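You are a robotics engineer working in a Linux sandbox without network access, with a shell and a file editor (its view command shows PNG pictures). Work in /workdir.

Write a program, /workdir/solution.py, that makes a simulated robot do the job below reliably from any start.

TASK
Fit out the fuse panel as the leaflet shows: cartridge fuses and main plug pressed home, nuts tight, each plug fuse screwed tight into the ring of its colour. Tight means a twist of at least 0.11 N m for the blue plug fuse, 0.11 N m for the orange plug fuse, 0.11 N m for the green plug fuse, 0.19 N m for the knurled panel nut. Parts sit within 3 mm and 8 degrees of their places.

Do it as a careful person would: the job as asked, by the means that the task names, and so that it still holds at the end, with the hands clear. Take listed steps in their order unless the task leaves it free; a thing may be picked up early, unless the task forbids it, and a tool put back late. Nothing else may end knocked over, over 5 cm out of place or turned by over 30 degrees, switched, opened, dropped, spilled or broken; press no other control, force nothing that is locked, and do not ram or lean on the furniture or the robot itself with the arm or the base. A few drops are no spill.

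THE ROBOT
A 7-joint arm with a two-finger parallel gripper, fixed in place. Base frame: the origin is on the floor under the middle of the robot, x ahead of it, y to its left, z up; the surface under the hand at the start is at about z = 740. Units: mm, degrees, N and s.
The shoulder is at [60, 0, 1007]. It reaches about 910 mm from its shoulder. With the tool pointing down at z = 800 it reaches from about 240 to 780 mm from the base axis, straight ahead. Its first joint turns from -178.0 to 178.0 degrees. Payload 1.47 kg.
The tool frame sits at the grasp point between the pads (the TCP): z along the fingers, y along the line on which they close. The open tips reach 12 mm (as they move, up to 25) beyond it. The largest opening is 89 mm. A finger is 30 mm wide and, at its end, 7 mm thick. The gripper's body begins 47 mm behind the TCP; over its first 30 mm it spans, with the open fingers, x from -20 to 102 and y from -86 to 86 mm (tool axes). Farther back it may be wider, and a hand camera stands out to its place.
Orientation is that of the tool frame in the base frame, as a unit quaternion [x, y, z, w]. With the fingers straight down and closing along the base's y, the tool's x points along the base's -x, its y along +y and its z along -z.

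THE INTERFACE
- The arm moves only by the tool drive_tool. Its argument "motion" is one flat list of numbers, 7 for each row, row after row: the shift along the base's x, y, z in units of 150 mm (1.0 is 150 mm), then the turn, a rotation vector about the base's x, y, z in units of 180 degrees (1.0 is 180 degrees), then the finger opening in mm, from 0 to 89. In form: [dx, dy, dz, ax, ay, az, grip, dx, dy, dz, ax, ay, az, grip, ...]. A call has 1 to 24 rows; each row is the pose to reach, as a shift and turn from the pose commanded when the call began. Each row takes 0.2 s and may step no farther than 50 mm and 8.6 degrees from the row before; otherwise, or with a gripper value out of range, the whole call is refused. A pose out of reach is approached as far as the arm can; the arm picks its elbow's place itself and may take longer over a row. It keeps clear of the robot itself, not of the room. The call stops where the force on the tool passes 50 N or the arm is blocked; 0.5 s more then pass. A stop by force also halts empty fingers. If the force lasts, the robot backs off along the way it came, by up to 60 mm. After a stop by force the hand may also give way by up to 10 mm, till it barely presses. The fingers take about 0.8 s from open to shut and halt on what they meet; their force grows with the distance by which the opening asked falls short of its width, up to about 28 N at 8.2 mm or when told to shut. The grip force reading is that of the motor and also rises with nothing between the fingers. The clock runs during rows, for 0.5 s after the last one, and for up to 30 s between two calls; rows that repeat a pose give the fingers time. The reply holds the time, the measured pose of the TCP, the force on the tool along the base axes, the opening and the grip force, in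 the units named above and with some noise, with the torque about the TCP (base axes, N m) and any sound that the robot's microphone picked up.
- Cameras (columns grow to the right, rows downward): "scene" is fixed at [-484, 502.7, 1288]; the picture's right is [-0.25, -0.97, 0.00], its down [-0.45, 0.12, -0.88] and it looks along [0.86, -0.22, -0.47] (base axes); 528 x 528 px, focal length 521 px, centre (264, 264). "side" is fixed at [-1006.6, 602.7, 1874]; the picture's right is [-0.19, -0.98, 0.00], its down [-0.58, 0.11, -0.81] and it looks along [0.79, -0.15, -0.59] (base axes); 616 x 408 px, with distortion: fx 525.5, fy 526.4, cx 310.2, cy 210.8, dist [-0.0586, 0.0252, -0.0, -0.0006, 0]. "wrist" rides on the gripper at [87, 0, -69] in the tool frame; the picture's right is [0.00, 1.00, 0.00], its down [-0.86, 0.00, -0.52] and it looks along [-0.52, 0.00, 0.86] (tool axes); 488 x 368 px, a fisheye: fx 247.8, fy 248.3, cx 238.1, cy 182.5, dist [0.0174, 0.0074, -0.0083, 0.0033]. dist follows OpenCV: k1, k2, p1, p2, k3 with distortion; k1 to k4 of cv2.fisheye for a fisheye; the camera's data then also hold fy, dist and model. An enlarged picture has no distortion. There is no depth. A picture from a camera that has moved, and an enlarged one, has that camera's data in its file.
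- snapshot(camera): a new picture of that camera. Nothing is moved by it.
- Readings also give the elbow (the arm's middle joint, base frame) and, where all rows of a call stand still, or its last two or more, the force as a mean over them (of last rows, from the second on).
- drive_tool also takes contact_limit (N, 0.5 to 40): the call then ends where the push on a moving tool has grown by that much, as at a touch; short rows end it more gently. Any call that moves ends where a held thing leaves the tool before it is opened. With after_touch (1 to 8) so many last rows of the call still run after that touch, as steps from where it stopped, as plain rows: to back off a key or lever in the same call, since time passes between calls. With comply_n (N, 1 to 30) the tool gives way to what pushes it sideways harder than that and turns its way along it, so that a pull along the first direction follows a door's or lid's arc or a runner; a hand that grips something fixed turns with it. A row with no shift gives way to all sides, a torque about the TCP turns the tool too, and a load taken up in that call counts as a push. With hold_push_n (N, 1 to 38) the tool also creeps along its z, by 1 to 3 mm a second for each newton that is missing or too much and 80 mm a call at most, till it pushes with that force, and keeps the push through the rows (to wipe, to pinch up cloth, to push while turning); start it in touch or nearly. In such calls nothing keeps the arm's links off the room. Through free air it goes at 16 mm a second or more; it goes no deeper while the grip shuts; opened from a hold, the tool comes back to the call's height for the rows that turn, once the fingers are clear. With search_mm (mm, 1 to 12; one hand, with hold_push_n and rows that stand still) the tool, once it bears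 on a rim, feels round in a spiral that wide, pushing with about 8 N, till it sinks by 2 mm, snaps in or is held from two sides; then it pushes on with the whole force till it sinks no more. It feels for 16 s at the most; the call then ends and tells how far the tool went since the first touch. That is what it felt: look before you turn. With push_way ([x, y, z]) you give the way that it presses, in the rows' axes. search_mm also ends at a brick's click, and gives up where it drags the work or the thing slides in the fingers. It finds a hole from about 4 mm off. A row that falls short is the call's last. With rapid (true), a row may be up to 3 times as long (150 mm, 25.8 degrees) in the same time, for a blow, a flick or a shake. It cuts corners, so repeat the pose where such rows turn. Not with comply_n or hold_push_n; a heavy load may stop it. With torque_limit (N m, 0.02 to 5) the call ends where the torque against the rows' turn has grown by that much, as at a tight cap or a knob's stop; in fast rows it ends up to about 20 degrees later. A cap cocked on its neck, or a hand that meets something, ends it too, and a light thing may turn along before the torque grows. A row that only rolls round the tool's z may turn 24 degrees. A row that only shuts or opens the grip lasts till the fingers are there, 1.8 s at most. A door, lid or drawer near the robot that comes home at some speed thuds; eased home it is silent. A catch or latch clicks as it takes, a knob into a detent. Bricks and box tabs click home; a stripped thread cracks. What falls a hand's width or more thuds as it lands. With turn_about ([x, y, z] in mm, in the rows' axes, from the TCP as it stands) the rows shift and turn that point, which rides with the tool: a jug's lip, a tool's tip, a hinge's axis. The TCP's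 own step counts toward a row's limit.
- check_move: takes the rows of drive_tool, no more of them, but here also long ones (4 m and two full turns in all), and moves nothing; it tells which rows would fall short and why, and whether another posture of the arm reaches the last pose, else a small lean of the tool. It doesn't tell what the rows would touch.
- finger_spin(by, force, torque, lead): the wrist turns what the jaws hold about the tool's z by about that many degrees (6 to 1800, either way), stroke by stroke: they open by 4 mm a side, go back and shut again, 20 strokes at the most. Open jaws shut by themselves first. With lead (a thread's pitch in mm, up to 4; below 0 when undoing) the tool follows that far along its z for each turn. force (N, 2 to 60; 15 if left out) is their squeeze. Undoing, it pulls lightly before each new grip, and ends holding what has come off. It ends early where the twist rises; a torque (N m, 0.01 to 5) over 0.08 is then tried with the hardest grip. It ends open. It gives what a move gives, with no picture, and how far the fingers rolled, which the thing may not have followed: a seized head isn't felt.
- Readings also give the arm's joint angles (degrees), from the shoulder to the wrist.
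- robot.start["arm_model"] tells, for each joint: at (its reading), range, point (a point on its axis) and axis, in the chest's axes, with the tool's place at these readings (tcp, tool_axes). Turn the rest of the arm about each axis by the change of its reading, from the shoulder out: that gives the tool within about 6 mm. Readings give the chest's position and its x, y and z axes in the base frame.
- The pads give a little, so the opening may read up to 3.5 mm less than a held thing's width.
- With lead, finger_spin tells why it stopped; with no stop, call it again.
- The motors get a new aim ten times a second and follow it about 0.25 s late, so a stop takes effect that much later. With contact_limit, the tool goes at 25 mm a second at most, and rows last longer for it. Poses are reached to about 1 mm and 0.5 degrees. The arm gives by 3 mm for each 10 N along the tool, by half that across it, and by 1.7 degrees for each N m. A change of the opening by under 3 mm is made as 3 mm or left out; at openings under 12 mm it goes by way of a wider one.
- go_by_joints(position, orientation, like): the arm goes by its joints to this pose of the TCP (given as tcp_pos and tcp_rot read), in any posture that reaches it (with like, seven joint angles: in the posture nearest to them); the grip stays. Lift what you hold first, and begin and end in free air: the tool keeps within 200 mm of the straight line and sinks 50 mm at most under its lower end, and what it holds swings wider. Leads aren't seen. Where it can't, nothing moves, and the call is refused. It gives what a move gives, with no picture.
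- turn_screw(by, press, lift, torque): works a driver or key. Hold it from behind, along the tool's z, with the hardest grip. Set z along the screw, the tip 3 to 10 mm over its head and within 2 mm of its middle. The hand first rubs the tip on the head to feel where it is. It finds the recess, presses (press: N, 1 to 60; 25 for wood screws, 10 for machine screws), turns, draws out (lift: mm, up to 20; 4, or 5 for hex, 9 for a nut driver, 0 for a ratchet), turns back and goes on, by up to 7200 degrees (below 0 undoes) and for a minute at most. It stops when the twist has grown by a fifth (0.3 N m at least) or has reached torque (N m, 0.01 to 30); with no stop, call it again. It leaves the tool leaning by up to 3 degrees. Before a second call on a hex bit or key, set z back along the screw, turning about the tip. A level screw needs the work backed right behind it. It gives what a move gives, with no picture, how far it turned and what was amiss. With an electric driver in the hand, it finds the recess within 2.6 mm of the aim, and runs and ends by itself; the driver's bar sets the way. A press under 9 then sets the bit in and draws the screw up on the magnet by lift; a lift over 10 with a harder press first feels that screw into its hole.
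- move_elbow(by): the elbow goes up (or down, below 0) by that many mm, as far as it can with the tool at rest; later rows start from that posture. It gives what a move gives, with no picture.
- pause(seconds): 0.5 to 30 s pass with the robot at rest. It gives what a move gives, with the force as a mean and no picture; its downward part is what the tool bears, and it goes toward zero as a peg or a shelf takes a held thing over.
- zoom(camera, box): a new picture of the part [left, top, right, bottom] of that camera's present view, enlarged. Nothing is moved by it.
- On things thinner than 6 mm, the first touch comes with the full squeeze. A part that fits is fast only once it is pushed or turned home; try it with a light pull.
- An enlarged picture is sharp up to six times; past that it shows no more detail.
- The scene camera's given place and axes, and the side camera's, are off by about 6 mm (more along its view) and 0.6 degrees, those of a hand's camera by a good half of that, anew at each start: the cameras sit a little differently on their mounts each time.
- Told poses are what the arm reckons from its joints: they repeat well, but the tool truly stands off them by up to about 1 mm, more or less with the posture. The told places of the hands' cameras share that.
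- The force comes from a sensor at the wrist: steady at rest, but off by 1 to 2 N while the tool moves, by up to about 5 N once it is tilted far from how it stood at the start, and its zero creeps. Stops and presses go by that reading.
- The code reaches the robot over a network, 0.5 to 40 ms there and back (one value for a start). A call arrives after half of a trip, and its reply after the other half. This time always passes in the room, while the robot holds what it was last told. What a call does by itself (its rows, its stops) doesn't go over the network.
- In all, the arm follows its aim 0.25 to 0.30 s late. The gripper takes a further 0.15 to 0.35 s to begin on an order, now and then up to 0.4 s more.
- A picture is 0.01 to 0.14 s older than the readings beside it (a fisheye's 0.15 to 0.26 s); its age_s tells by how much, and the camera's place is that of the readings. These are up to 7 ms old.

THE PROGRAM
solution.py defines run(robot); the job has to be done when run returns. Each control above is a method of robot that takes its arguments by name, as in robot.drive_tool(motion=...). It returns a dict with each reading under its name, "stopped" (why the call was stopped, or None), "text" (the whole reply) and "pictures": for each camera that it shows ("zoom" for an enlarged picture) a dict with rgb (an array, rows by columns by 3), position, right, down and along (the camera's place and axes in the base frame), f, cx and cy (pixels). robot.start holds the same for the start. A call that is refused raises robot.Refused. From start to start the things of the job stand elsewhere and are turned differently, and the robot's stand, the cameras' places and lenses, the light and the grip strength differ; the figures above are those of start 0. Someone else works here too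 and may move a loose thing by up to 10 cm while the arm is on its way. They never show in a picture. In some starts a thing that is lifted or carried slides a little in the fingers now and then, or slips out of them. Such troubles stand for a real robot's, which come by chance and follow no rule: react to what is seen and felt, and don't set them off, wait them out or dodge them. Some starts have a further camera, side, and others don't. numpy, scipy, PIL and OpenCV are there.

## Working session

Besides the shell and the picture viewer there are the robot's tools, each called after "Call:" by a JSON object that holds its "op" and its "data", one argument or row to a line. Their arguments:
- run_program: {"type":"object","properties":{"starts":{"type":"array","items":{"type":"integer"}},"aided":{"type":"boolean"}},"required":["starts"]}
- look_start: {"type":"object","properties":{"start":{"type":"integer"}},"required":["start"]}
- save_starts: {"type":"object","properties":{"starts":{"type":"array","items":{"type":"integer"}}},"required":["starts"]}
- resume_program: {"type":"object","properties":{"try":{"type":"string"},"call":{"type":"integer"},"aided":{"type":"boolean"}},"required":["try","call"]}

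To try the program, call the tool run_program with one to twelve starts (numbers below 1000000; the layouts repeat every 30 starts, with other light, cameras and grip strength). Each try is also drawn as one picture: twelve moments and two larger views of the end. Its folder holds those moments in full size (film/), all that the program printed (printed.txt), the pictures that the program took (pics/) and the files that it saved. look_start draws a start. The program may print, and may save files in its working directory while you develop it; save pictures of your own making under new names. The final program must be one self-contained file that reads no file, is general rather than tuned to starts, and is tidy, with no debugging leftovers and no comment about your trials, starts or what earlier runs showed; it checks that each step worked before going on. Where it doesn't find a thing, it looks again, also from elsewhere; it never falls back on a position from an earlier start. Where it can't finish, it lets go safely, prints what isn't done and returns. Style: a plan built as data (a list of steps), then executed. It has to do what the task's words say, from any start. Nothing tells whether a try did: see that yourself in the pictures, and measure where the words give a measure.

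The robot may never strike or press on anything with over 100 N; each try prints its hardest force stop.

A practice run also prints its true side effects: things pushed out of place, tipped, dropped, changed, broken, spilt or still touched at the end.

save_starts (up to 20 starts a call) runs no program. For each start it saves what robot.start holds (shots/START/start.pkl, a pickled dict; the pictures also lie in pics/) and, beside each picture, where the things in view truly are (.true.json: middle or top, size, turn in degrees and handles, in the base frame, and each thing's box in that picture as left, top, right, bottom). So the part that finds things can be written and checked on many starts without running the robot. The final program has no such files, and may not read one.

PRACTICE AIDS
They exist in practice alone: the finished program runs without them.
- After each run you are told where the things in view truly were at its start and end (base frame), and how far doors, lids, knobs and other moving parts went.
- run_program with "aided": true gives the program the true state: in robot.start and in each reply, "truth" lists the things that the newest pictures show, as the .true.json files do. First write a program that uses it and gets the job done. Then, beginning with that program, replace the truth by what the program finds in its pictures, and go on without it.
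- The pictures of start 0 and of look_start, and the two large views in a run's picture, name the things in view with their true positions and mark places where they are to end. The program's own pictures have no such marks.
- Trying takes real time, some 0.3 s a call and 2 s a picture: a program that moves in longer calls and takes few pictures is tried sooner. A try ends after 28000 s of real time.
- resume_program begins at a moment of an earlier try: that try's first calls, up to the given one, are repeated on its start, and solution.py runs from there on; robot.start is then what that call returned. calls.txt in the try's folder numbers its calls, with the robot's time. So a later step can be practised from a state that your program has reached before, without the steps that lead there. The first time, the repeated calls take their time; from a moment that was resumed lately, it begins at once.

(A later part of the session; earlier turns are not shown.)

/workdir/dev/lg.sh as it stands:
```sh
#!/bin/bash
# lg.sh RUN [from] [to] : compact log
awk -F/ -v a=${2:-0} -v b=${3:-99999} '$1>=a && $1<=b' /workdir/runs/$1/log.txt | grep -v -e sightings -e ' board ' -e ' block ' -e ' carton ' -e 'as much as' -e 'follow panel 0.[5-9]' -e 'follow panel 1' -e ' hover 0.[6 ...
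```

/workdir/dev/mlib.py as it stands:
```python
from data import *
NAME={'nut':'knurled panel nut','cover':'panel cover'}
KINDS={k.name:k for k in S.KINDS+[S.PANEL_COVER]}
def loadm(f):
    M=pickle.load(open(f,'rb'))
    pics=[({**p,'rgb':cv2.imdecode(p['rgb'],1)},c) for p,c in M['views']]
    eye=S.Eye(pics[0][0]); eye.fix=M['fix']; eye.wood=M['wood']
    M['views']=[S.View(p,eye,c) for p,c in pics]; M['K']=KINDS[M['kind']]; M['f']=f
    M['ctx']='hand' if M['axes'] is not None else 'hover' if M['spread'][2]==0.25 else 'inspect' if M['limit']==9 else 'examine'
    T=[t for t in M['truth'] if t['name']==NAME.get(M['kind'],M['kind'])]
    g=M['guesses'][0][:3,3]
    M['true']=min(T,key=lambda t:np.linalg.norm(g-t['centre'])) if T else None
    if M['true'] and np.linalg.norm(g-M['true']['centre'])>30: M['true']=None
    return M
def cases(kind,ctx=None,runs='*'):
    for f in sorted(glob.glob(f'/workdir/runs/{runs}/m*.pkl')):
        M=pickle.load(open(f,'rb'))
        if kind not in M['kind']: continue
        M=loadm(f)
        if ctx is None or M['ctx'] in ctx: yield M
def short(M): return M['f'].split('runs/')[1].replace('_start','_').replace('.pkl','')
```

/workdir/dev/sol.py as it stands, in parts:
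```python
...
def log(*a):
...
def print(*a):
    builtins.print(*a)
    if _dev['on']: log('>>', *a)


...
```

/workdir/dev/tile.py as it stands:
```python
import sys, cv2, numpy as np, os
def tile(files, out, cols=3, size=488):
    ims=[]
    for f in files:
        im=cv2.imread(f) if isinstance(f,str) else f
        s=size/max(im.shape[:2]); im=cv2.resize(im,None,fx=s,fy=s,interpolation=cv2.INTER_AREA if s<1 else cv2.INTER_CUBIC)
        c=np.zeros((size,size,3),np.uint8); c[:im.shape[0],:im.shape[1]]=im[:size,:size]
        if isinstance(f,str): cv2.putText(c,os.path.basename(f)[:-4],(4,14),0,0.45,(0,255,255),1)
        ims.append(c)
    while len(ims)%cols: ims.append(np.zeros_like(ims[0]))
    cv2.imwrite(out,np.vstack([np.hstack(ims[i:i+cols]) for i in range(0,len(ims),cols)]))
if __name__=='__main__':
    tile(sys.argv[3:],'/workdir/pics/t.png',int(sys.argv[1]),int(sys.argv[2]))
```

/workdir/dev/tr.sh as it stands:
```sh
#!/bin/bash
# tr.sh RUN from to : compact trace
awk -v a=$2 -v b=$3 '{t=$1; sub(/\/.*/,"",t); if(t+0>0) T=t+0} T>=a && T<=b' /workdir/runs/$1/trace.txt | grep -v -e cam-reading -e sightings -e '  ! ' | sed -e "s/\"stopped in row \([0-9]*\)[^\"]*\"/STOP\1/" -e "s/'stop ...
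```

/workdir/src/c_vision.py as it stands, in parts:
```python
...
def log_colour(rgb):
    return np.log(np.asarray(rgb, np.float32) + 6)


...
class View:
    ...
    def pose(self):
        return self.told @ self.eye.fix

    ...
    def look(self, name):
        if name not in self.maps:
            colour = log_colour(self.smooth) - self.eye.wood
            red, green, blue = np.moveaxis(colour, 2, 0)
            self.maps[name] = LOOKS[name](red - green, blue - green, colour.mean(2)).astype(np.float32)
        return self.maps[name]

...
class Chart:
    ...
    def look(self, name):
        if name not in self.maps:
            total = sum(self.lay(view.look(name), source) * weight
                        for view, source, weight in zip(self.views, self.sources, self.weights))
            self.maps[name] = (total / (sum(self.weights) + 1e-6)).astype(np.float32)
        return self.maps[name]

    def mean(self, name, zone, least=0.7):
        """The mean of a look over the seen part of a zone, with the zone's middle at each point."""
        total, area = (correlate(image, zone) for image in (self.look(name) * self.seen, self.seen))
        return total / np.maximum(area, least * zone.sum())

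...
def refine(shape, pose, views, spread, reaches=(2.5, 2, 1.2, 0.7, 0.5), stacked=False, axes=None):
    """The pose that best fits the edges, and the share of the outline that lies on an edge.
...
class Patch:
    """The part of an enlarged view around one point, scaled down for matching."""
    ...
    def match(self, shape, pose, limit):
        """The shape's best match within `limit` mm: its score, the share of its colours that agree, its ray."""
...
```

```bash
cd /workdir; bash dev/lg.sh 015_start19 | head -150 | cut -c1-150
```

```text
0 drops [['cartridge fuse 2', 50], ['plug fuse 2', 70], ['main plug', 100]] /workdir/runs/015_start19
0 ===== cartridge fuse 1 0
0 cover roughly 0.24 [360. 375. 743.] -45.00
18 search panel 0.62 [461.12 490.26 770.]
32 search panel 0.54 [463.94 490.26 770.]
48 calibrated 0.84 [-1. -0.41 -2.68 0.04 0.01 -0.41] [463.03 492.54 740.62] -44.90
48 cover 0.43 0.84 [13.92 -154.87 0.24 -0.05 -0.1 2.26]
63 examine cartridge fuse 0.99 at [-240.1 -93. 20.] tilt 89.6 err [-0.3 0.7 -0.4] t8
67 examine cartridge fuse 0.93 at [-240.2 -93.1 20.5] tilt 89.8 err [-0.5 0.7 0.1] t8
67 grip cost -0.46 onward -2.24 width 13.70 gap 16 pitch 90.00 posture [544.82 -61.94 0.25 0.22]
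84 in hand cartridge fuse 0.98 [0.1 0.5 -0.48 -0. -0.19 0.16] held [0.1 0.5 21.89] at [-96.8 26.6 57.5] tilt 89.6 err [-0.4 1.1 0.1] t8
89 felt [0. 0.] height 5.52 side [-0.03 0.36] [0.07 0.16] [0.5 0.5 -0.1]
101 ! ['heard: snap']
104 pressed 15 height -0.93 snaps 1
114 inspect 0.75 at [-97.5 26.1 23.6] tilt 90.5 err [0.4 1. 1.2] t14
114 sits 0.87 0.74 0.62
114 ===== cartridge fuse 2 0
116 examine cartridge fuse 0.97 at [-240.5 -44.3 18.9] tilt 87.6 err [0.4 0. -1.4] t9
120 examine cartridge fuse 0.97 at [-241.1 -44. 20.8] tilt 89.7 err [0.2 0.7 0.5] t9
120 grip cost -1.08 onward -3.87 width 13.70 gap 16 pitch 90.00 posture [588.12 116.09 0.32 0.29]
136 ! ['STOP
136 TEST DROP at [-209.7 -41. 85.8] tilt 90.1 err [24.5 -19.3 65.4] t9
139 >> cartridge fuse 2: test drop
139 ===== cartridge fuse 2 1
156 cover 0.41 0.84 [13.77 -154.96 -0.1 -0.12 -0.1 2.2]
171 inspect 0.00 at [-100.6 -23.9 23.3] tilt 88.7 err [-36.9 -32.7 0.9] t14
174 examine cartridge fuse 0.93 at [-219. -45.2 21.7] tilt 103.2 err [-0.7 1.8 1.3] t33
178 examine cartridge fuse 0.95 at [-218.4 -45.1 20.5] tilt 103.6 err [-0.2 1.5 0.1] t33
178 grip cost 2.29 onward -3.87 width 13.70 gap 16 pitch 90.00 posture [537.75 -51.31 13.64 10.49]
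195 in hand cartridge fuse 0.98 [-0.06 0.48 -1.02 0. -0.11 -0.16] held [-0.67 0.48 22.5] at [-96.6 -25.6 57.9] tilt 89.8 err [-0.3 1.2 0.5] t31
200 felt [0. 0.] height 6.09 side [0.04 0.06] [0.14 0.16] [0.6 0.7 -0.5]
212 ! ['heard: snap']
214 pressed 15 height -0.83 snaps 1
224 inspect 0.79 at [-96.5 -25.6 23.1] tilt 89.9 err [0.3 1.6 0.7] t21
224 sits 0.50 0.43 0.04
224 ===== cover 0
230 examine cover 0.88 at [14. -154.8 0.1] tilt 0.2 err [-0.4 1.1 1.] t0
230 grip cost 1.41 onward 0.00 width 10.00 gap 16 pitch 0.00 posture [404.31 4.01 0.22 0.03]
244 ! ['STOP
244 >> cover: the arm did not get there (STOP
244 ===== cover 1
261 cover 0.44 0.85 [14.01 -153.51 -0.07 -0.22 -0.14 2.59]
279 examine cover 0.22 at [-0.3 -0.6 30.] tilt 0.9 err [97.3 119.4 30.9] t0
285 examine cover 0.96 at [14.1 -153.6 0.] tilt 0.2 err [-0.6 1. 0.9] t0
285 grip cost 1.46 onward 0.00 width 10.00 gap 16 pitch 0.00 posture [405.51 3.72 0.23 0.05]
301 in hand cover 0.94 [0.04 0.6 0.08 0.04 -0.18 -0.25] held [0.4 4.09 29.68] at [1.1 -0.3 69.1] tilt 0.3 err [0.5 0.7 0.1] t0
307 felt [0. 0.] height -0.09 side [-0.48 -0.73] [0.22 0.27] [0. 0.2 -2.]
317 examine cover 0.93 at [-0. 0.5 34.5] tilt 0.1 err [0.3 1. 1.4] t0
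317 sits 0.61 -0.36 0.27
317 ===== nut 1 0
321 examine nut 0.89 at [-228.9 -236.2 7.2] tilt 1.7 err [0.2 0.6 0.8] t0
325 examine nut 0.90 at [-229.6 -236.1 8.] tilt 0.7 err [-0.2 1.1 1.6] t0
325 grip cost -12.70 onward -13.25 width 23.70 gap 16 pitch 0.00 posture [415.58 -101.25 0.66 0.61]
343 in hand nut 0.31 [-0.07 0.6 -0.48 0.07 -1.33 0.01] held [0.16 0.6 21.64] at [-137. 0.4 77.8] tilt 1.4 err [-0.7 1.4 1.5] t1
343 in hand nut 0.32 [-0.36 0.61 -0.16 0.3 -1.34 0.01] held [-0.14 0.59 21.95] at [-136.8 0.7 77.5] tilt 1.4 err [-0.4 1.5 1.1] t1
348 felt [0. 0.] height 7.03 side [-0.28 0.56] [-0.38 0.46] [-0.2 0.3 -0.1]
356 stroke 295.87 left 5.61 z 812.50 off [-0.33 0.25] [-2.4 1.2 -1.2] twist 0.02 23.70 28.30 None
457 ! ['STOP
457 stroke 91.32 left 0.44 z 807.40 off [-0.73 0.25] [0.2 0. -0.3] twist -0.05 23.30 27.90 STOP
   tw 0.08 0.10 0.15 0.14 0.20 0.24 0.23 0.22 0.30 0.25
485 inspect 0.86 at [-138.6 0.2 44.7] tilt 0.2 err [0.1 1.4 1.3] t0
485 sits 1.68 0.84 0.15
485 ===== nut 2 0
488 examine nut 0.93 at [-364.5 -62.6 8.] tilt 0.7 err [-0. 0.8 1.7] t0
492 examine nut 0.90 at [-364.3 -62.4 7.6] tilt 3.0 err [0.3 0.9 1.3] t0
492 grip cost 6.75 onward -13.30 width 23.70 gap 16 pitch 0.00 posture [630.48 64.94 2.99 2.71]
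505 ! ['STOP
505 >> nut 2: the nut did not come up
505 ===== nut 2 1
537 inspect 0.10 at [137. -2.4 44.7] tilt 4.3 err [192.5 -193.7 1.3] t0
542 examine nut 0.95 at [-361.4 -63.6 8.2] tilt 1.0 err [-0.5 0.9 1.8] t0
546 examine nut 0.84 at [-361.5 -63.5 8.] tilt 0.3 err [-0.5 1. 1.6] t0
546 grip cost 5.27 onward -13.32 width 23.70 gap 16 pitch 0.00 posture [633.35 5.6 0.31 0.18]
564 in hand nut 0.76 [-0.04 0.66 0.09 -0.41 -1.66 0.] held [0.04 0.69 21.48] at [137.8 1. 76.9] tilt 1.8 err [-0.5 1.2 1.5] t1
568 felt [0. 0.] height 7.01 side [-0.46 -0.09] [-0.16 -0.09] [0. 0.2 -0.2]
578 stroke 311.50 left 5.54 z 811.90 off [0.13 -0.2] [-1.9 -2.8 0.9] twist 0.01 23.30 27.70 None
682 ! ['STOP
682 stroke 24.67 left 0.40 z 806.90 off [-0.37 -0.2] [-0.1 0.2 0.2] twist -0.07 23.30 27.90 STOP
   tw 0.09 0.09 0.12 0.20 0.25 0.20 0.31
706 inspect 0.83 at [137.3 0. 44.8] tilt 0.2 err [0.1 0.7 1.4] t0
706 sits 0.27 0.69 0.12
706 ===== plug fuse 1 0
709 ring {'blue': np.float32(1.0), 'orange': np.float32(0.0), 'green': np.float32(0.0)}
712 examine blue plug fuse 0.94 at [246.4 -208.4 18.8] tilt 0.2 err [0.4 1. 1.4] t0
716 examine blue plug fuse 0.96 at [246.7 -208.6 18.2] tilt 0.2 err [0.5 0.6 0.8] t0
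716 grip cost -12.38 onward -13.15 width 32.90 gap 16 pitch 0.00 posture [387.67 -13.48 0.21 0.18]
736 in hand blue plug fuse 0.87 [-0.04 0.6 0.16 0.43 0.14 0.] held [-0.53 0.5 31.73] at [35. 32.8 78.5] tilt 0.1 err [-0.3 1.1 0.1] t0
743 felt [0. 0.] height 5.21 side [0.03 -0.73] [0.13 0.07] [0.6 0.8 0.2]
748 stroke 298.28 left 1.77 z 809.10 off [-0.46 -1.45] [0.1 -3.2 0.4] twist 0.03 32.90 27.90 None
766 ! ['STOP
766 stroke 200.79 left -0.51 z 805.80 off [0.24 -0.75] [1.2 -0.7 -0.4] twist -0.13 32.90 28.20 STOP
   tw 0.15 0.18 0.16 0.19
793 inspect 0.77 at [35.4 32.4 34.7] tilt 0.3 err [-0.3 1.5 0.3] t0
793 sits 0.54 -0.00 0.29
793 ===== plug fuse 2 0
795 ring {'blue': np.float32(0.0), 'orange': np.float32(1.0), 'green': np.float32(0.0)}
798 examine orange plug fuse 0.97 at [312.9 -215.5 19.7] tilt 0.3 err [0.6 2. 2.3] t0
802 examine orange plug fuse 0.93 at [313.7 -216.6 17.7] tilt 0.5 err [0.4 0.7 0.3] t0
802 grip cost -12.65 onward -13.62 width 32.90 gap 16 pitch 0.00 posture [410.58 13.97 0.52 0.46]
824 TEST DROP at [51.9 -26.6 78.5] tilt 0.2 err [-51.3 320.1 61.1] t0
827 >> plug fuse 2: test drop
827 ===== plug fuse 2 1
859 inspect 0.00 at [88.9 36.6 38.9] tilt 14.5 err [87.5 10.8 -7.5] t58
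862 examine orange plug fuse 0.82 at [33.1 -30. 49.8] tilt 57.8 err [1.1 2.8 3.4] t58
867 examine orange plug fuse 0.68 at [33.7 -32.2 46.] tilt 57.7 err [-0.1 0.8 -0.4] t58
867 grip cost 47.67 onward -1.99 width 32.90 gap 16 pitch 30.00 posture [515.25 80.84 27.7 27.22]
891 in hand orange plug fuse 0.54 [-0.05 0.56 -0.39 0.01 0.02 -0.] held [-1.34 0.56 29.51] at [89.5 31.9 78.3] tilt 0.1 err [-0.4 0.9 -0.1] t0
891 in hand orange plug fuse 0.56 [0.35 0.6 -0.82 0. -0.02 -0.] held [-0.95 0.59 29.09] at [89. 31.6 78.5] tilt 0.2 err [-0.9 1.1 0.1] t0
896 felt [0. 0.] height 13.09 side [0.74 -0.2] [0.44 0.3] [-0.5 -0.1 -1.1]
903 felt [0.87 -0.23] height 5.99 side [1.04 -0.5] [0.84 -0.2] [-0.7 0. -0.6]
920 stroke 319.28 left 2.43 z 809.00 off [0.19 -0.95] [0. -0.2 -0.1] twist 0.00 32.90 28.10 None
937 ! ['STOP
937 stroke 128.44 left 0.21 z 805.90 off [0.59 -0.55] [0.8 -0.6 -0.1] twist -0.12 32.90 27.70 STOP
   tw 0.15 0.15 0.18 0.18
964 inspect 0.66 at [90.7 32.1 34.4] tilt 0.2 err [0.5 0.4 0.] t0
964 sits 0.69 -0.23 0.06
964 ===== plug fuse 3 0
967 ring {'blue': np.float32(0.0), 'orange': np.float32(0.0), 'green': np.float32(1.0)}
970 examine green plug fuse 0.96 at [306.9 -4.2 18.6] tilt 0.3 err [0.3 1.3 1.2] t0
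974 examine green plug fuse 0.89 at [307.3 -4.4 17.7] tilt 0.6 err [0.5 0.8 0.3] t0
974 grip cost -9.50 onward -11.74 width 32.90 gap 16 pitch 0.00 posture [597.84 23.84 0.57 0.43]
994 in hand green plug fuse 0.87 [-0.05 0.95 -0.33 -0.32 0.05 0.] held [0.31 1.02 30.04] at [34.4 -31.2 78.4] tilt 0.6 err [0. 1.3 1.1] t1
1000 felt [0. 0.] height 4.86 side [-0.33 -0.16] [0.27 0.14] [0.3 0.3 -0.3]
1005 stroke 270.67 left 2.23 z 808.20 off [0.1 -0.62] [-0.6 -2.3 -0.1] twist 0.02 32.90 28.40 None
1024 ! ['STOP
1024 stroke 185.45 left -0.36 z 805.80 off [0. -1.02] [0.5 -0.3 0.] twist -0.15 32.90 27.50 STOP
   tw 0.17 0.17 0.17
1052 inspect 0.70 at [35.3 -31.9 34.5] tilt 0.3 err [0.3 1.2 0.1] t0
1052 sits 0.27 -0.26 0.27
1052 ===== plug fuse 4 0
1055 ring {'blue': np.float32(1.0), 'orange': np.float32(0.0), 'green': np.float32(0.0)}
1057 examine blue plug fuse 0.98 at [209.1 83.6 18.6] tilt 0.4 err [0.1 1.4 1.3] t0
1061 examine blue plug fuse 0.87 at [209.5 83.6 18.1] tilt 0.5 err [0.3 1.1 0.7] t0
1061 grip cost 6.51 onward -10.19 width 32.90 gap 16 pitch 10.00 posture [609.99 2.99 10.21 0.12]
1080 in hand blue plug fuse 0.84 [-0.07 0.38 -0.12 -0.25 0.06 -0.04] held [-1.73 0.44 30.29] at [89.7 -31.4 78.4] tilt 0.2 err [-0.7 1.1 0.1] t0
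1086 felt [0. 0.] height 5.06 side [0.03 -0.39] [0.33 -0.39] [-1.1 -1.5 0.5]
1104 stroke 322.86 left 1.63 z 808.50 off [0.07 -0.75] [0.3 -2.9 0.6] twist 0.01 32.60 27.60 None
1121 ! ['STOP
1121 stroke 202.04 left -0.39 z 806.60 off [-0.33 -0.65] [0.5 -0.4 -0.1] twist -0.12 32.60 28.30 STOP
   tw 0.15 0.17 0.18 0.17
1148 inspect 0.69 at [90.4 -31.9 34.5] tilt 0.8 err [0.3 1.5 0.1] t0
1148 sits 0.41 -0.04 0.80
1148 ===== main plug 0
1152 examine main plug 0.90 at [-375.6 -127.6 20.6] tilt 0.6 err [0.5 1.5 -0.8] t0
1157 examine main plug 0.89 at [-375.9 -127.9 21.5] tilt 0.1 err [0. 1.5 0.1] t0
1157 grip cost 2.76 onward 0.00 width 11.80 gap 16 pitch 0.00 posture [594.34 57.12 0.08 0.02]
1163 hover 0.00 [0.11 -0.37 0.]
1163 >> main plug: the main plug has moved
1163 ===== main plug 1
1193 inspect 0.02 at [-46.4 1.5 40.6] tilt 1.8 err [325. -139.5 19.2] t0
```

```bash
cd /workdir; bash dev/lg.sh 015_start19 1148 | grep -v ' cover ' | cut -c1-150; ls runs/015_start19/*plug.jpg | tail -32 | xargs -n1 basename | tr '\n' ' '
```

```text
1148 inspect 0.69 at [90.4 -31.9 34.5] tilt 0.8 err [0.3 1.5 0.1] t0
1148 sits 0.41 -0.04 0.80
1148 ===== main plug 0
1152 examine main plug 0.90 at [-375.6 -127.6 20.6] tilt 0.6 err [0.5 1.5 -0.8] t0
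1157 examine main plug 0.89 at [-375.9 -127.9 21.5] tilt 0.1 err [0. 1.5 0.1] t0
1157 grip cost 2.76 onward 0.00 width 11.80 gap 16 pitch 0.00 posture [594.34 57.12 0.08 0.02]
1163 hover 0.00 [0.11 -0.37 0.]
1163 >> main plug: the main plug has moved
1163 ===== main plug 1
1193 inspect 0.02 at [-46.4 1.5 40.6] tilt 1.8 err [325. -139.5 19.2] t0
1197 examine main plug 0.90 at [-375.7 -128.3 20.7] tilt 0.6 err [0.3 1.3 -0.7] t0
1201 examine main plug 0.88 at [-375.8 -128.5 21.2] tilt 0.3 err [0.1 1.3 -0.2] t0
1201 grip cost 2.96 onward 0.00 width 11.80 gap 16 pitch 0.00 posture [594.6 57.08 0.32 0.28]
1207 hover 0.00 [-0.21 -0.32 0.01]
1207 >> main plug: the main plug has moved
1207 ===== main plug 2
1237 inspect 0.01 at [-45.3 1. 38.5] tilt 5.1 err [325.3 -140.3 17.1] t0
1241 examine main plug 0.89 at [-375.2 -128. 20.6] tilt 0.5 err [0.6 1.4 -0.8] t0
1245 examine main plug 0.89 at [-375.5 -128.4 21.5] tilt 0.2 err [0.1 1.4 0.1] t0
1245 grip cost 2.92 onward 0.00 width 11.80 gap 16 pitch 0.00 posture [594.67 57.07 0.21 0.14]
1252 hover 0.00 [-0.18 -0.1 0.]
1252 >> main plug: the main plug has moved
1252 ===== main plug 3
1278 unwind [107.6, 1.2, -50.4, 115.7, 1.2, 63.3, -12.5]
1285 inspect 0.00 at [-43.8 2. 40.5] tilt 4.1 err [327.1 -140.5 19.1] t0
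1290 examine main plug 0.96 at [-375. -127.7 22.9] tilt 0.2 err [0.8 1. 1.5] t0
1294 examine main plug 0.90 at [-375.7 -128.2 21.4] tilt 0.4 err [-0.1 1.1 0.] t0
1294 grip cost 2.65 onward 0.00 width 11.80 gap 16 pitch 0.00 posture [592.56 56.91 0.38 0.32]
1300 hover 0.00 [0.08 0.2 0.]
1300 >> main plug: the main plug has moved
1300 ===== main plug 4
1332 inspect 0.00 at [-46.5 1.4 40.4] tilt 2.1 err [324.8 -139.2 19.] t0
1335 examine main plug 0.89 at [-375.6 -128.2 20.7] tilt 0.5 err [0.3 1.5 -0.7] t0
1340 examine main plug 0.90 at [-375.8 -128.4 21.4] tilt 0.4 err [-0. 1.5 -0.] t0
1340 grip cost 3.10 onward 0.00 width 11.80 gap 16 pitch 0.00 posture [594.87 57.11 0.39 0.35]
1345 hover 0.00 [0.27 -0.3 0.]
1345 >> main plug: the main plug has moved
1345 ===== main plug 5
1377 inspect 0.02 at [-46.6 1.5 40.7] tilt 2.9 err [324.9 -139.4 19.3] t0
1381 examine main plug 0.89 at [-375.7 -127.8 20.4] tilt 0.4 err [0.6 1.6 -1.] t0
1385 examine main plug 0.89 at [-376.2 -128.3 21.9] tilt 0.5 err [-0.1 1.5 0.6] t0
1385 grip cost 3.26 onward 0.00 width 11.80 gap 16 pitch 0.00 posture [595.51 57.3 0.54 0.45]
1392 hover 0.00 [0.48 -0.26 -0.]
1392 >> main plug: the main plug has moved
1392 ===== main plug 6
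1418 unwind [116.2, 1.4, -58.9, 115.6, 1.0, 63.4, -12.2]
1426 inspect 0.00 at [-43.8 1.6 40.2] tilt 5.5 err [327. -140.8 18.8] t0
1431 examine main plug 0.97 at [-374.9 -127.6 23.2] tilt 0.3 err [1.1 1.1 1.8] t0
1435 examine main plug 0.88 at [-375.6 -128.1 21.7] tilt 0.2 err [0.3 1.2 0.3] t0
1435 grip cost 2.38 onward 0.00 width 11.80 gap 16 pitch 0.00 posture [592.83 56.94 0.24 0.15]
1440 hover 0.00 [0.07 -0.01 0.]
1440 >> main plug: the main plug has moved
1447 >> not done: main plug
d103_1152_plug.jpg d104_1157_plug.jpg d105_1163_plug.jpg d109_1193_plug.jpg d110_1197_plug.jpg d111_1201_plug.jpg d112_1207_plug.jpg d116_1237_plug.jpg d117_1241_plug.jpg d118_1245_plug.jpg d119_1252_plug.jpg d123_1285_plug.jpg d124_1290_plug.jpg d125_1294_plug.jpg d126_1300_plug.jpg d130_1332_plug.jpg d131_1335_plug.jpg d132_1340_plug.jpg d133_1345_plug.jpg d137_1377_plug.jpg d138_1381_plug.jpg d139_1385_plug.jpg d140_1392_plug.jpg d144_1426_plug.jpg d145_1431_plug.jpg d146_1435_plug.jpg d147_1440_plug.jpg 
```

```bash
cd /workdir; python3 dev/tile.py 2 600 runs/015_start19/d104_1157_plug.jpg runs/015_start19/d105_1163_plug.jpg
```

```text
(no output)
```

View /workdir/pics/t.png

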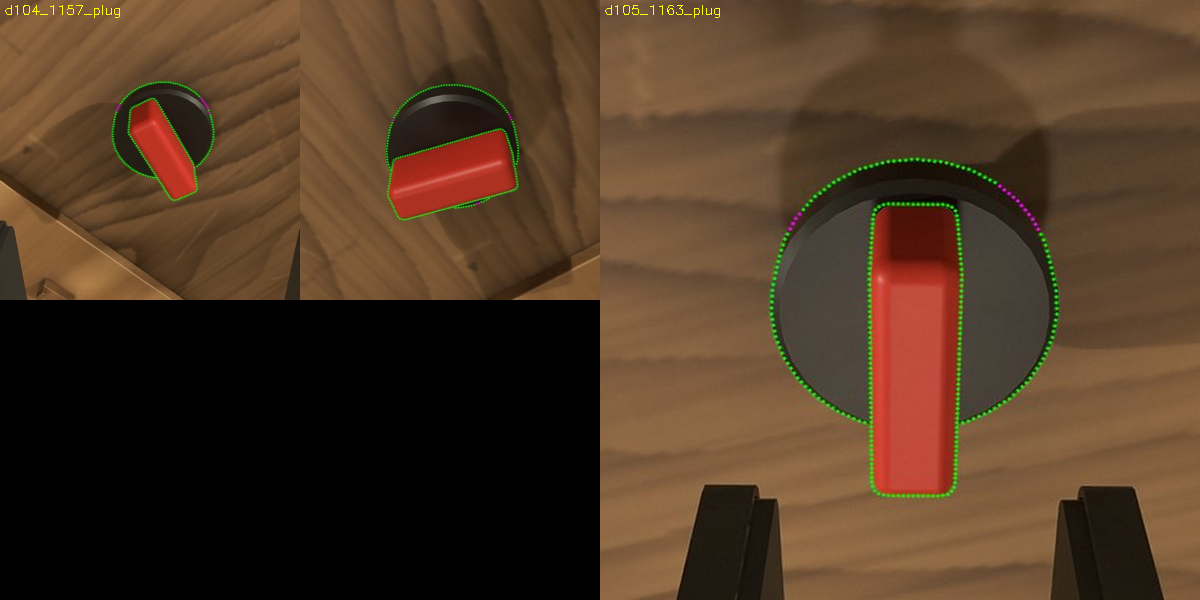

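```bash
cd /workdir; cat > dev/h1.py <<'E'
from mlib import *
M=loadm('/workdir/runs/015_start19/m105.pkl')
v=M['views'][0]; pose=M['guesses'][0]
p,fit=S.refine(M['shape'],pose,[v],M['spread'],(3,2.5,2,1.2,.7,.5),True)
P=S.Patch(v,pose[:3,3]); print(fit,P.match(M['shape'],p,0.8)[:2], v.eye.wood, np.exp(v.eye.wood)-6)
ims=[v.picture['rgb'][:,:,::-1]]+[cv2.cvtColor((v.look(n)*255).astype(np.uint8),8) for n in ('red','black','ruddy')]
cv2.imwrite('/workdir/pics/t.png',np.hstack([cv2.resize(i,(300,300)) for i in ims]))
for y,x in ((.45,.35),(.6,.52),(.4,.52),(.2,.5),(.7,.2)):
    h,w=v.size; c=S.log_colour(v.smooth[int(y*h),int(x*w)])-v.eye.wood; print(v.smooth[int(y*h),int(x*w)],c[0]-c[1],c[2]-c[1],c.mean())
E
cd dev; python3 h1.py
```

```text
0.8936170212765957 (np.float32(997.4658), np.float32(-0.074228)) [4.57 4.29 3.89] [91. 67. 43.]
[72.36 66.76 57.97] -0.21016169 0.2699015 0.016677937
[192.69  76.14  62.34] 0.5991111 0.21479106 0.3892111
[81.9  18.66  6.8 ] 0.98659015 -0.2571814 -0.84199613
[72.11 52.53 34.71] 0.004404068 0.03565359 -0.2076443
[140.71 103.    68.6 ] 0.012835979 0.019381762 0.41162243
```

View /workdir/pics/t.png

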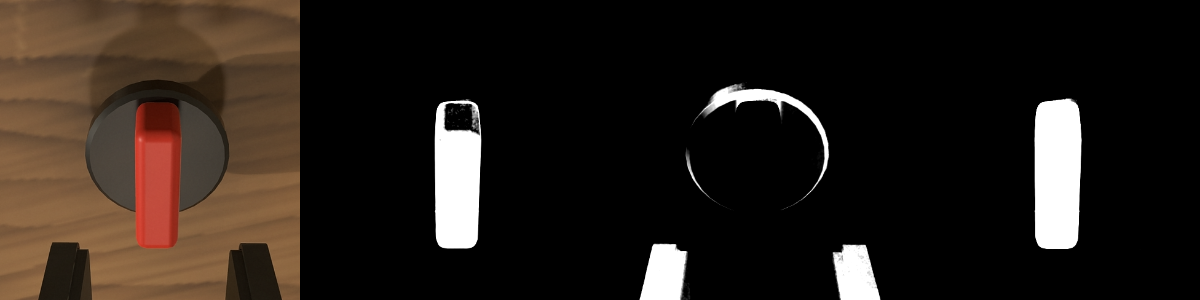

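```bash
cd /workdir; bash dev/lg.sh 015_start16 | awk '/===== nut 2 0/{p=1} p' | grep -v ' cover ' | head -70 | cut -c1-160
```

```text
485 ===== nut 2 0
488 examine nut 0.86 at [-293.3 -96. 16.1] tilt 2.0 err [-0.3 -0.1 1.1] t0
492 examine nut 0.84 at [-293.4 -95.7 16.1] tilt 3.6 err [-0.2 0. 1.1] t0
492 grip cost -11.39 onward -13.48 width 23.70 gap 16 pitch 0.00 posture [442.35 57.71 3.63 3.07]
512 in hand nut 0.72 [0.48 0.01 0.12 -1.71 -1.17 -0.] held [0.31 0.11 21.42] at [136.5 -0.6 77.] tilt 2.1 err [-0.6 0. 0.9] t4
517 felt [0. 0.] height 7.64 side [-0.03 -0.66] [-0.03 -0.16] [0.5 -0.1 -0.4]
521 felt [-0.26 -0.97] height 7.84 side [-0.33 -1.36] [-0.53 -0.66] [0.5 -0.3 0.3]
527 felt [0.87 -0.23] height 7.74 side [0.77 -0.26] [0.47 -0.26] [-0.1 -0.7 -0.1]
533 felt [-0.87 0.23] height 8.04 side [-1.03 0.44] [-0.23 -0.16] [1.3 -1.3 0.5]
537 felt [0.26 0.97] height 8.54 side [0.47 1.24] [-0.33 -0.16] [0.2 -0.9 -0.3]
542 felt [0.61 -1.2] height 9.34 side [1.07 -1.46] [0.57 -0.76] [1.1 -0.2 0.4]
546 felt [-1.13 -0.74] height 9.64 side [-0.73 -0.66] [-0.43 -0.86] [0.7 -0.9 0.2]
550 felt [1.13 0.74] height 11.74 side [0.27 0.54] [0.37 0.44] [0.5 -1.3 0.1]
555 felt [-0.61 1.2] height 11.04 side [-0.23 1.14] [-0.13 -1.36] [-0.2 -2.6 1.1]
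559 felt [1.74 -0.46] height 13.74 side [2.17 0.34] [1.87 0.34] [0.4 -0.9 0.8]
563 felt [-1.74 0.46] height 13.44 side [-1.33 0.64] [-1.43 0.84] [0.4 -0.6 0.7]
568 felt [-0.51 -1.93] height 11.14 side [-0.63 -1.76] [-0.63 -1.76] [0.6 -0.3 0.1]
571 in hand nut 0.65 [2.26 0.12 2.22 -0.03 0.78 -0.02] held [2.62 0.23 23.63] at [135.2 -0.8 75.] tilt 0.8 err [-2. 0.9 2.9] t0
571 in hand nut 0.73 [1.41 0.02 3.1 -2.57 2.79 -0.14] held [1.89 0.28 24.49] at [135.9 -0.4 74.1] tilt 3.9 err [-1.3 0.8 2.1] t0
575 felt [0. 0.] height 10.84 side [0.51 0.27] [0.61 0.57] [0.4 -0.9 0.5]
579 felt [0.26 0.97] height 8.44 side [0.21 0.67] [-0.59 0.47] [0.7 -1.6 -3.2]
583 felt [-0.87 0.23] height 8.54 side [-0.89 1.17] [-1.09 0.27] [1.1 -0.9 0.]
588 felt [-0.61 1.2] height 8.84 side [-0.89 0.77] [-0.79 0.37] [0.6 -1.5 0.6]
592 felt [-1.74 0.46] height 9.04 side [-1.69 0.97] [-1.19 0.47] [0.9 -1. -0.2]
596 felt [-1.48 1.43] height 10.34 side [-1.39 2.07] [-1.29 0.57] [0.8 -1.4 0.5]
602 felt [-1.13 -0.74] height 10.94 side [-1.59 -0.03] [-1.59 -0.03] [0.4 -0.1 0.4]
606 felt [-0.26 -0.97] height 11.34 side [-0.89 -0.23] [-0.89 -0.23] [-0.4 0.5 0.6]
610 felt [0.87 -0.23] height 12.74 side [0.61 -0.33] [0.61 -0.33] [0.3 -0.8 0.5]
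614 felt [-0.36 2.16] height 14.34 side [-0.09 2.37] [0.51 2.57] [0.5 -0.7 1.]
618 felt [-2. -0.51] height 12.84 side [-1.99 -0.63] [-0.99 -0.53] [3.4 0.6 -0.5]
619 ! ['STOP
622 >> nut 2: the nut has slipped out
622 ===== nut 2 1
656 inspect 0.18 at [126.6 -0.4 44.4] tilt 2.9 err [0.9 22.9 -2.7] t45
662 examine nut 0.04 at [-503.8 -306.7 14.6] tilt 91.2 err [-476.4 48.3 -29.5] t0
669 examine nut 0.28 at [-538.5 229. 15.2] tilt 94.5 err [-118.3 448.2 -28.9] t0
669 >> nut 2: the nut is not where it was seen
669 ===== nut 2 2
697 inspect 0.15 at [135.9 4.6 39.6] tilt 16.6 err [11.1 18.6 -7.4] t45
701 examine nut 0.57 at [305.7 -206.3 3.5] tilt 63.4 err [-20.2 -250.3 -43.6] t45
705 examine nut 0.00 at [305.7 -205.8 5.1] tilt 67.3 err [-19.9 -250. -42.] t45
713 examine nut 0.29 at [-102.2 -284.3 5.9] tilt 109.2 err [-178.8 -224.3 -38.2] t0
718 examine nut 0.00 at [-510.1 -275.4 20.4] tilt 94.9 err [-458.5 72.8 -23.6] t0
718 >> nut 2: the nut is not where it was seen
718 ===== nut 2 3
751 inspect 0.15 at [139.3 6. 32.9] tilt 11.9 err [14.8 17.1 -14.1] t45
753 examine nut 0.23 at [55.2 57. 47.1] tilt 94.0 err [-7.7 112.9 -0.] t45
758 examine nut 0.55 at [347.8 -34. 8.6] tilt 79.6 err [132.5 -159.6 -38.5] t45
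764 examine nut 0.00 at [350.1 -34.5 6.1] tilt 81.8 err [133.7 -161.6 -41.] t45
772 examine nut 0.00 at [304.2 -189.9 25.9] tilt 146.4 err [-9.4 -237.8 -21.2] t45
772 >> nut 2: the nut is not where it was seen
772 ===== nut 2 4
804 inspect 0.15 at [126.4 -0.3 44.4] tilt 3.8 err [0.8 22.7 -2.7] t45
807 examine nut 0.22 at [174.6 126.9 20.4] tilt 69.5 err [125.4 77.3 -26.7] t45
814 examine nut 0.31 at [-489.2 44.1 23.1] tilt 155.2 err [-215.2 283.6 -21.] t0
819 examine nut 0.30 at [-489.4 44. 23.2] tilt 162.8 err [-215.5 283.6 -20.9] t0
825 examine nut 0.27 at [-449.3 57.7 37.] tilt 51.3 err [-177.6 264.5 -7.1] t0
825 >> nut 2: the nut is not where it was seen
825 ===== nut 2 5
855 inspect 0.16 at [139.9 5.6 32.3] tilt 11.9 err [14.9 16.5 -14.7] t45
857 examine nut 0.26 at [135.5 53.9 39.8] tilt 22.6 err [46.3 53.5 -7.3] t45
862 examine nut 0.56 at [322.7 -196.2 -0.2] tilt 56.7 err [-0.8 -255.4 -47.2] t45
869 examine nut 0.10 at [324.3 -195.1 -9.2] tilt 51.4 err [1.1 -255.7 -56.3] t45
876 examine nut 0.49 at [318.2 -36.3 19.9] tilt 142.6 err [110. -140.1 -27.1] t45
881 examine nut 0.13 at [318. -29.5 32.6] tilt 25.1 err [114.8 -135.1 -14.5] t45
881 >> nut 2: the nut is not where it was seen
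881 ===== nut 2 6
916 inspect 0.16 at [126.5 -0.3 44.3] tilt 1.7 err [1.1 22.6 -2.8] t45
920 examine nut 0.11 at [306.7 -177.7 27.] tilt 16.7 err [0.5 -230.3 -20.1] t45
924 examine nut 0.00 at [314.7 -18. 22.7] tilt 156.8 err [120.1 -124.2 -24.3] t45
```

```bash
cd /workdir; bash dev/lg.sh 015_start17 | awk '/===== nut 2 0/{p=1} p' | grep -v ' cover ' | head -32 | cut -c1-160; grep sightings runs/015_start17/log.txt | tail -2 | cut -c1-400;  grep sightings runs/015_start16/log.txt | tail -2 | cut -c1-400
```

```text
442 ===== nut 2 0
446 examine nut 0.91 at [-361. -129.9 7.5] tilt 1.6 err [-0.6 0. 1.3] t0
449 examine nut 0.86 at [-360.9 -129.7 7.6] tilt 0.4 err [-0.3 0.1 1.4] t0
449 grip cost -12.74 onward -13.54 width 23.70 gap 16 pitch 0.00 posture [453.99 -107.1 0.39 0.25]
466 TEST DROP at [122.8 -13.7 76.9] tilt 0.1 err [174.1 -193.4 33.7] t0
468 >> nut 2: test drop
468 ===== nut 2 1
502 inspect 0.15 at [141.6 7.3 44.1] tilt 16.1 err [27.5 5.2 -0.1] t0
508 examine nut 0.36 at [-534. 231. 14.8] tilt 69.6 err [-117.5 445.3 -28.4] t0
514 examine nut 0.21 at [-527.4 227.6 24.6] tilt 96.3 err [-115.2 438.3 -18.6] t0
514 >> nut 2: the nut is not where it was seen
514 ===== nut 2 2
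547 inspect 0.12 at [138.8 8.9 32.7] tilt 7.0 err [27. 8.3 -11.6] t0
550 examine nut 0.47 at [-120. 59.5 36.1] tilt 86.7 err [53.5 30.9 -7.1] t0
556 examine nut 0.26 at [-120.9 58. 39.3] tilt 93.6 err [51.8 30.5 -3.9] t0
564 examine nut 0.76 at [355.7 -88. -3.4] tilt 2.3 err [112.1 -213.5 -47.7] t0
570 examine nut 0.00 at [357.4 -89.9 5.6] tilt 20.1 err [111.9 -216.1 -38.6] t0
570 >> nut 2: the nut is not where it was seen
570 ===== nut 2 3
608 inspect 0.15 at [141.7 7.1 44.3] tilt 17.1 err [27.3 4.7 0.1] t0
613 examine nut 0.07 at [-69.6 -282. 9.7] tilt 140.3 err [-152.5 -246.2 -33.5] t0
617 examine nut 0.12 at [-178.1 -288.8 10.] tilt 128.9 err [-234. -174.3 -33.2] t0
617 >> nut 2: the nut is not where it was seen
617 ===== nut 2 4
648 inspect 0.12 at [138.2 8.2 34.] tilt 9.7 err [26. 8.2 -10.2] t0
652 examine nut 0.64 at [260.8 -211.3 7.6] tilt 71.8 err [-42.6 -233.7 -36.6] t0
658 examine nut 0.00 at [261.8 -214.8 2.9] tilt 73.1 err [-44.4 -236.9 -41.3] t0
667 examine nut 0.30 at [-154.5 48. 43.9] tilt 18.2 err [21.3 47.3 0.7] t0
672 examine nut 0.23 at [135.2 54.5 39.1] tilt 22.1 err [56.6 43. -5.1] t0
672 >> nut 2: the nut is not where it was seen
672 ===== nut 2 5
705 inspect 0.17 at [140.2 8.6 39.7] tilt 20.8 err [27.2 7.1 -4.6] t0
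691/849 sightings [('main ', 0.29, -182, -218), ('orang', 0.53, 330, -230), ('green', 0.62, 333, 110), ('green', 0.24, -500, -138)]
742/912 sightings [('main ', 0.31, -185, -218), ('main ', 0.12, -53, -267), ('orang', 0.72, 330, -230), ('green', 0.62, 332, 110), ('green', 0.2, -505, -133), ('nut', 0.38, 267, -278), ('nut', 0.37, 7, -298)]
841/1099 sightings [('main ', 0.34, -355, -45), ('blue ', 0.56, 180, 115), ('orang', 0.4, 203, 5), ('green', 0.2, -508, -135)]
902/1175 sightings [('main ', 0.28, -355, -50), ('blue ', 0.6, 180, 112), ('blue ', 0.13, -428, 32), ('orang', 0.45, 202, 2), ('green', 0.21, -503, -143)]
```

```bash
cd /workdir; bash dev/tr.sh 015_start16 510 560 150 | cut -c1-150 | sed -e 's/ q \[.*//' | head -60; grep -h -B3 -A1 'stroke' runs/01[345]*/log.txt | grep -A1 -B0 felt | grep -c stroke
```

```text
 510.8 24 p [630.6 252.7 848.6] lag [0.6 -0.63 -0.01] F [1.0 -0.3 -0.2] Mz -0.01 w 23.6
 512.3 5 p [630.8 251.8 838.3] lag [0.4 0.27 0.02] F [0.4 -0.9 -0.2] Mz 0.0 w 23.6
512/648 in hand nut 0.72 [0.48 0.01 0.12 -1.71 -1.17 -0.] held [0.31 0.11 21.42] at [136.5 -0.6 77.] tilt 2.1 err [-0.6 0. 0.9] t4
512/649 follow panel 1.00 [-1.11 0.61 -0.51 -0.06 0.02 -0.03]
 513.6 2 p [631.9 253.8 822.8] lag [0.32 0.03 0.08] F [0.7 -0.4 0.0] Mz 0.01 w 23.6
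 514.4 1 p [632. 253.8 819.7] lag [0.15 -0.21 -0.26] F [1.0 -0.5 0.0] Mz -0.01 w 23.6
 515.3 1 p [631.8 252.9 816.8] lag [0.18 0.45 -0.71] F [0.5 -0.6 -0.8] Mz -0.01 w 23.6
 516.7 13 {c: 3.5} p [631.8 253.4 812.7] lag [0.2 0.6 -12.35] F [0.5 -0.1 -0.4] Mz 0.01 w 23.2
517/656 felt [0. 0.] height 7.64 side [-0.03 -0.66] [-0.03 -0.16] [0.5 -0.1 -0.4]
 517.5 1 p [631.8 253.6 817.4] lag [0. -0.2 -0.7] F [0.8 -0.5 -0.2] Mz -0.01 w 23.6
 518.3 1 p [631.1 252.1 821.5] lag [0.47 0.29 0.66] F [0.6 -0.3 -0.3] Mz -0.01 w 23.6
 519.0 1 p [631.7 253.3 820.5] lag [0.34 -0.41 -0.49] F [0.8 -0.2 -0.5] Mz -0.01 w 23.6
 519.7 1 p [631.5 252.2 815.8] lag [0.41 -0.02 0.07] F [1.0 -0.6 0.0] Mz 0.0 w 23.6
 521.0 12 {c: 3.5} p [631.3 252.9 812.9] lag [0.68 -0.33 -11.77] F [0.5 -0.3 0.3] Mz 0.03 w 23.6
521/664 felt [-0.26 -0.97] height 7.84 side [-0.33 -1.36] [-0.53 -0.66] [0.5 -0.3 0.3]
 522.5 1 p [631.4 253. 815.8] lag [-0.1 -0.1 1.1] F [1.2 -0.7 -0.2] Mz -0.01 w 23.6
 524.0 1 p [633.2 252.6 824.3] lag [-0.6 0.63 -0.34] F [0.6 -0.8 -0.2] Mz 0.0 w 23.6
 524.9 1 p [632.8 253.3 819.3] lag [-0.71 0.66 -0.29] F [0.8 -0.5 -0.2] Mz -0.01 w 23.6
 525.6 1 p [632.6 253.3 816.1] lag [-0.61 0.69 -0.03] F [0.9 -0.5 0.1] Mz 0.0 w 23.6
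 526.9 12 {c: 3.5} p [632.3 253.3 812.8] lag [-0.21 0.72 -11.77] F [-0.1 -0.7 -0.1] Mz 0.01 w 23.6
527/674 felt [0.87 -0.23] height 7.74 side [0.77 -0.26] [0.47 -0.26] [-0.1 -0.7 -0.1]
 528.4 1 p [632.4 253.1 816.6] lag [-0.1 0.2 0.2] F [0.4 -0.5 -0.3] Mz -0.01 w 23.6
 529.9 1 p [630.7 254.1 823.2] lag [0.16 -0.11 -0.14] F [0.6 -0.3 -0.3] Mz 0.0 w 23.6
 530.6 1 p [632. 253.5 819.4] lag [-0.89 0.18 -0.19] F [0.9 -0.9 -0.3] Mz -0.01 w 23.6
 531.4 1 p [630.8 254. 816.] lag [-0.73 -0.03 0.17] F [0.9 -0.6 -0.1] Mz 0.0 w 23.6
 532.7 12 {c: 3.5} p [631.6 253.4 813.1] lag [-1.37 0.36 -11.87] F [1.3 -1.3 0.5] Mz -0.02 w 23.2
533/682 felt [-0.87 0.23] height 8.04 side [-1.03 0.44] [-0.23 -0.16] [1.3 -1.3 0.5]
 533.6 1 p [629.8 254.3 817.1] lag [1.8 -0.9 0.] F [1.1 -1.3 -0.6] Mz -0.02 w 23.2
 534.3 1 p [632.9 254.1 822.7] lag [0.98 -0.47 0.16] F [0.8 -0.9 -0.2] Mz -0.01 w 23.2
 535.1 1 p [632. 254.7 819.2] lag [1.07 -0.65 0.31] F [0.6 -1.0 -0.6] Mz -0.01 w 23.2
 535.8 1 p [632.3 254.8 817.] lag [0.85 -0.92 -0.33] F [0.8 -0.7 -0.5] Mz 0.0 w 23.2
 537.0 13 {c: 3.5} p [631.5 253.4 813.6] lag [1.43 0.21 -12.87] F [0.2 -0.9 -0.3] Mz -0.01 w 23.2
537/689 felt [0.26 0.97] height 8.54 side [0.47 1.24] [-0.33 -0.16] [0.2 -0.9 -0.3]
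 537.7 1 p [632.5 254.3 817.5] lag [-1. -0.9 0.1] F [1.0 -1.3 -0.6] Mz -0.03 w 23.2
 539.2 1 p [632.1 252.1 823.4] lag [-0.66 -0.64 -0.44] F [0.8 -0.5 -0.3] Mz -0.02 w 23.2
 540.0 1 p [632.3 253. 819.7] lag [-0.52 -1.27 -0.79] F [1.0 -0.6 0.0] Mz 0.0 w 23.2
 540.7 1 p [632.9 252.1 816.1] lag [-0.98 -1.01 -0.53] F [1.3 -0.5 -0.5] Mz -0.01 w 23.2
 541.9 12 {c: 3.5} p [632.4 252.8 814.4] lag [-0.94 -1.45 -13.87] F [1.1 -0.2 0.4] Mz -0.03 w 23.2
542/697 felt [0.61 -1.2] height 9.34 side [1.07 -1.46] [0.57 -0.76] [1.1 -0.2 0.4]
 542.8 1 p [632. 251.1 818.2] lag [0.4 1.7 0.2] F [0.6 -0.6 -0.6] Mz -0.02 w 23.2
 543.7 1 p [631. 254.1 822.4] lag [0.1 0.42 0.66] F [0.8 -0.9 -0.4] Mz -0.01 w 23.2
 544.4 1 p [630.7 252.9 820.2] lag [0.1 0.35 -0.19] F [1.5 -0.5 0.3] Mz -0.02 w 23.2
 545.1 1 p [631.1 252.9 815.8] lag [-0.3 0.27 0.37] F [2.0 -1.1 -0.7] Mz -0.01 w 23.2
 546.2 12 {c: 3.5} p [631.4 252.7 814.7] lag [-1. 0.39 -13.27] F [0.7 -0.9 0.2] Mz 0.01 w 23.2
546/704 felt [-1.13 -0.74] height 9.64 side [-0.73 -0.66] [-0.43 -0.86] [0.7 -0.9 0.2]
 547.0 1 p [631.4 253. 819.] lag [0. -0.3 -0.3] F [1.7 -0.7 0.2] Mz -0.01 w 23.2
 547.7 1 p [632.5 254.5 822.] lag [0.45 -0.5 0.56] F [1.1 -1.0 -1.1] Mz -0.01 w 23.2
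 548.4 1 p [633.1 253.5 819.8] lag [0.31 0.29 0.11] F [1.0 -0.8 -0.3] Mz -0.02 w 23.2
 549.1 1 p [632.1 254.1 816.7] lag [1.16 0.49 -0.23] F [0.7 -0.8 -0.2] Mz -0.01 w 23.2
 550.2 13 {c: 3.5} p [632.2 254. 816.8] lag [1.91 0.78 -15.97] F [0.5 -1.3 0.1] Mz -0.02 w 23.2
550/710 felt [1.13 0.74] height 11.74 side [0.27 0.54] [0.37 0.44] [0.5 -1.3 0.1]
 551.7 1 p [632.4 254.1 819.7] lag [-0.2 -0.1 1.1] F [1.3 -0.6 -0.3] Mz -0.01 w 23.2
 552.4 1 p [631.6 255.4 822.1] lag [-0.59 -0.74 1.86] F [0.6 -0.6 0.2] Mz 0.0 w 23.2
 553.3 1 p [630.5 254.3 820.1] lag [0.13 -0.29 1.11] F [0.6 -0.4 0.0] Mz -0.01 w 23.2
 554.0 1 p [631.6 254.7 816.8] lag [-0.26 -0.23 0.67] F [0.0 -2.2 1.3] Mz -0.02 w 23.2
 555.2 13 {c: 3.5} p [631.7 252.2 816.1] lag [-0.75 2.33 -14.37] F [-0.2 -2.6 1.1] Mz -0.02 w 23.2
555/717 felt [-0.61 1.2] height 11.04 side [-0.23 1.14] [-0.13 -1.36] [-0.2 -2.6 1.1]
 556.0 1 p [631.8 252.5 818.1] lag [-0.1 -0.3 2.] F [-0.6 -5.4 0.2] Mz -0.01 w 23.2
 556.7 1 p [633.3 255.9 825.5] lag [0.17 -3.1 -0.64] F [0.7 -0.6 -0.1] Mz -0.01 w 23.2
 557.4 1 p [633.8 254. 818.8] lag [-0.07 -2.9 -0.09] F [0.5 -0.8 -0.1] Mz -0.01 w 23.2
56
```

```bash
cd /workdir; python3 - <<'E'
import glob,re
for f in sorted(glob.glob('runs/01[345]*/log.txt')):
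    cur=None; out=[]
    for l in open(f):
        w=l.split()
        if '=====' in l: cur=' '.join(w[2:-1]); 
        if cur and cur.startswith('nut'):
            if 'in hand' in l: out.append('| q'+w[4]+' ez'+re.findall(r'err \[(.*?)\]',l)[0].split()[2]+' '+w[-1])
            if ' felt' in l: out.append(re.search(r'height (\S+)',l)[1])
    print(f.split('/')[1],' '.join(out)[:230])
E
```

```text
013_start0 | q0.87 ez0.3 t1 6.28 | q0.92 ez0.1 t2 7.04
013_start1 
013_start10 | q0.70 ez-0. t4 6.98 | q0.94 ez0.5 t2 6.90
013_start6 | q0.79 ez-0.1 t3 6.28 | q0.88 ez-0.4 t3 6.48
013_start7 | q0.71 ez1. t1 5.90 | q0.77 ez0.9 t0 | q0.92 ez1.5 t1 7.07
013_start9 | q0.79 ez-0.1 t4 6.36 | q0.93 ez-0.2 t3 6.79
014_start11 | q0.82 ez2.2 t5 6.50 | q0.89 ez2.5 t2 | q0.89 ez2.4 t2 6.67
014_start12 | q0.62 ez1.3 t3 7.87 8.07 8.07 8.17 8.07 10.27 8.37 8.57 11.07 8.67 8.67 10.07 | q0.83 ez0.5 t0 | q0.83 ez0.3 t0 6.34 | q0.91 ez0.8 t3 6.63
014_start13 | q0.64 ez-0.9 t4 6.06 | q0.94 ez0.3 t4 7.02
014_start2 | q0.61 ez-0.8 t2 6.22 | q0.92 ez0.1 t4 7.22
014_start3 | q0.79 ez-0.4 t1 6.72 | q0.88 ez-0.4 t2 7.08
014_start4 | q0.64 ez0.4 t2 | q0.84 ez-0.7 t8 | q0.85 ez-0.5 t1 6.39 | q0.92 ez0. t3 7.03
014_start5 | q0.69 ez0.3 t2 6.40 | q0.86 ez0.9 t2 6.35
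014_start8 | q0.85 ez0.2 t2 6.56 | q0.91 ez0.2 t0 6.70
015_start14 
015_start15 
015_start16 | q0.65 ez0.9 t3 7.14 | q0.72 ez0.9 t4 7.64 7.84 7.74 8.04 8.54 9.34 9.64 11.74 11.04 13.74 13.44 11.14 | q0.65 ez2.9 t0 | q0.73 ez2.1 t0 10.84 8.44 8.54 8.84 9.04 10.34 10.94 11.34 12.74 14.34 12.84
015_start17 | q0.67 ez0.4 t3 8.45 7.05
015_start18 
015_start19 | q0.31 ez1.5 t1 | q0.32 ez1.1 t1 7.03 | q0.76 ez1.5 t1 7.01
```

```bash
cd /workdir; cat dev/build.py; grep -n -E ' (51[2-7])\.[0-9]' runs/015_start16/calls.txt | cut -c1-160; head -3 runs/015_start16/calls.txt | cut -c1-200
```

```text
import sys,glob,re
final='--final' in sys.argv
out=''
for f in sorted(glob.glob('/workdir/src/*.py')):
    if final and f.endswith('_dev.py'): continue
    for l in open(f):
        if '#DEV' in l and final: continue
        out+=l
open('/workdir/solution.py','w').write(out); open('/workdir/dev/sol.py','w').write(out)
314:314 512.3 s drive_tool
315:315 512.3 s zoom
316:316 512.5 s snapshot
317:317 513.6 s drive_tool
318:318 514.4 s drive_tool
319:319 515.3 s drive_tool
320:320 516.7 s drive_tool
321:321 517.5 s drive_tool
1 9.9 s drive_tool
2 15.3 s drive_tool
3 16.0 s drive_tool
```

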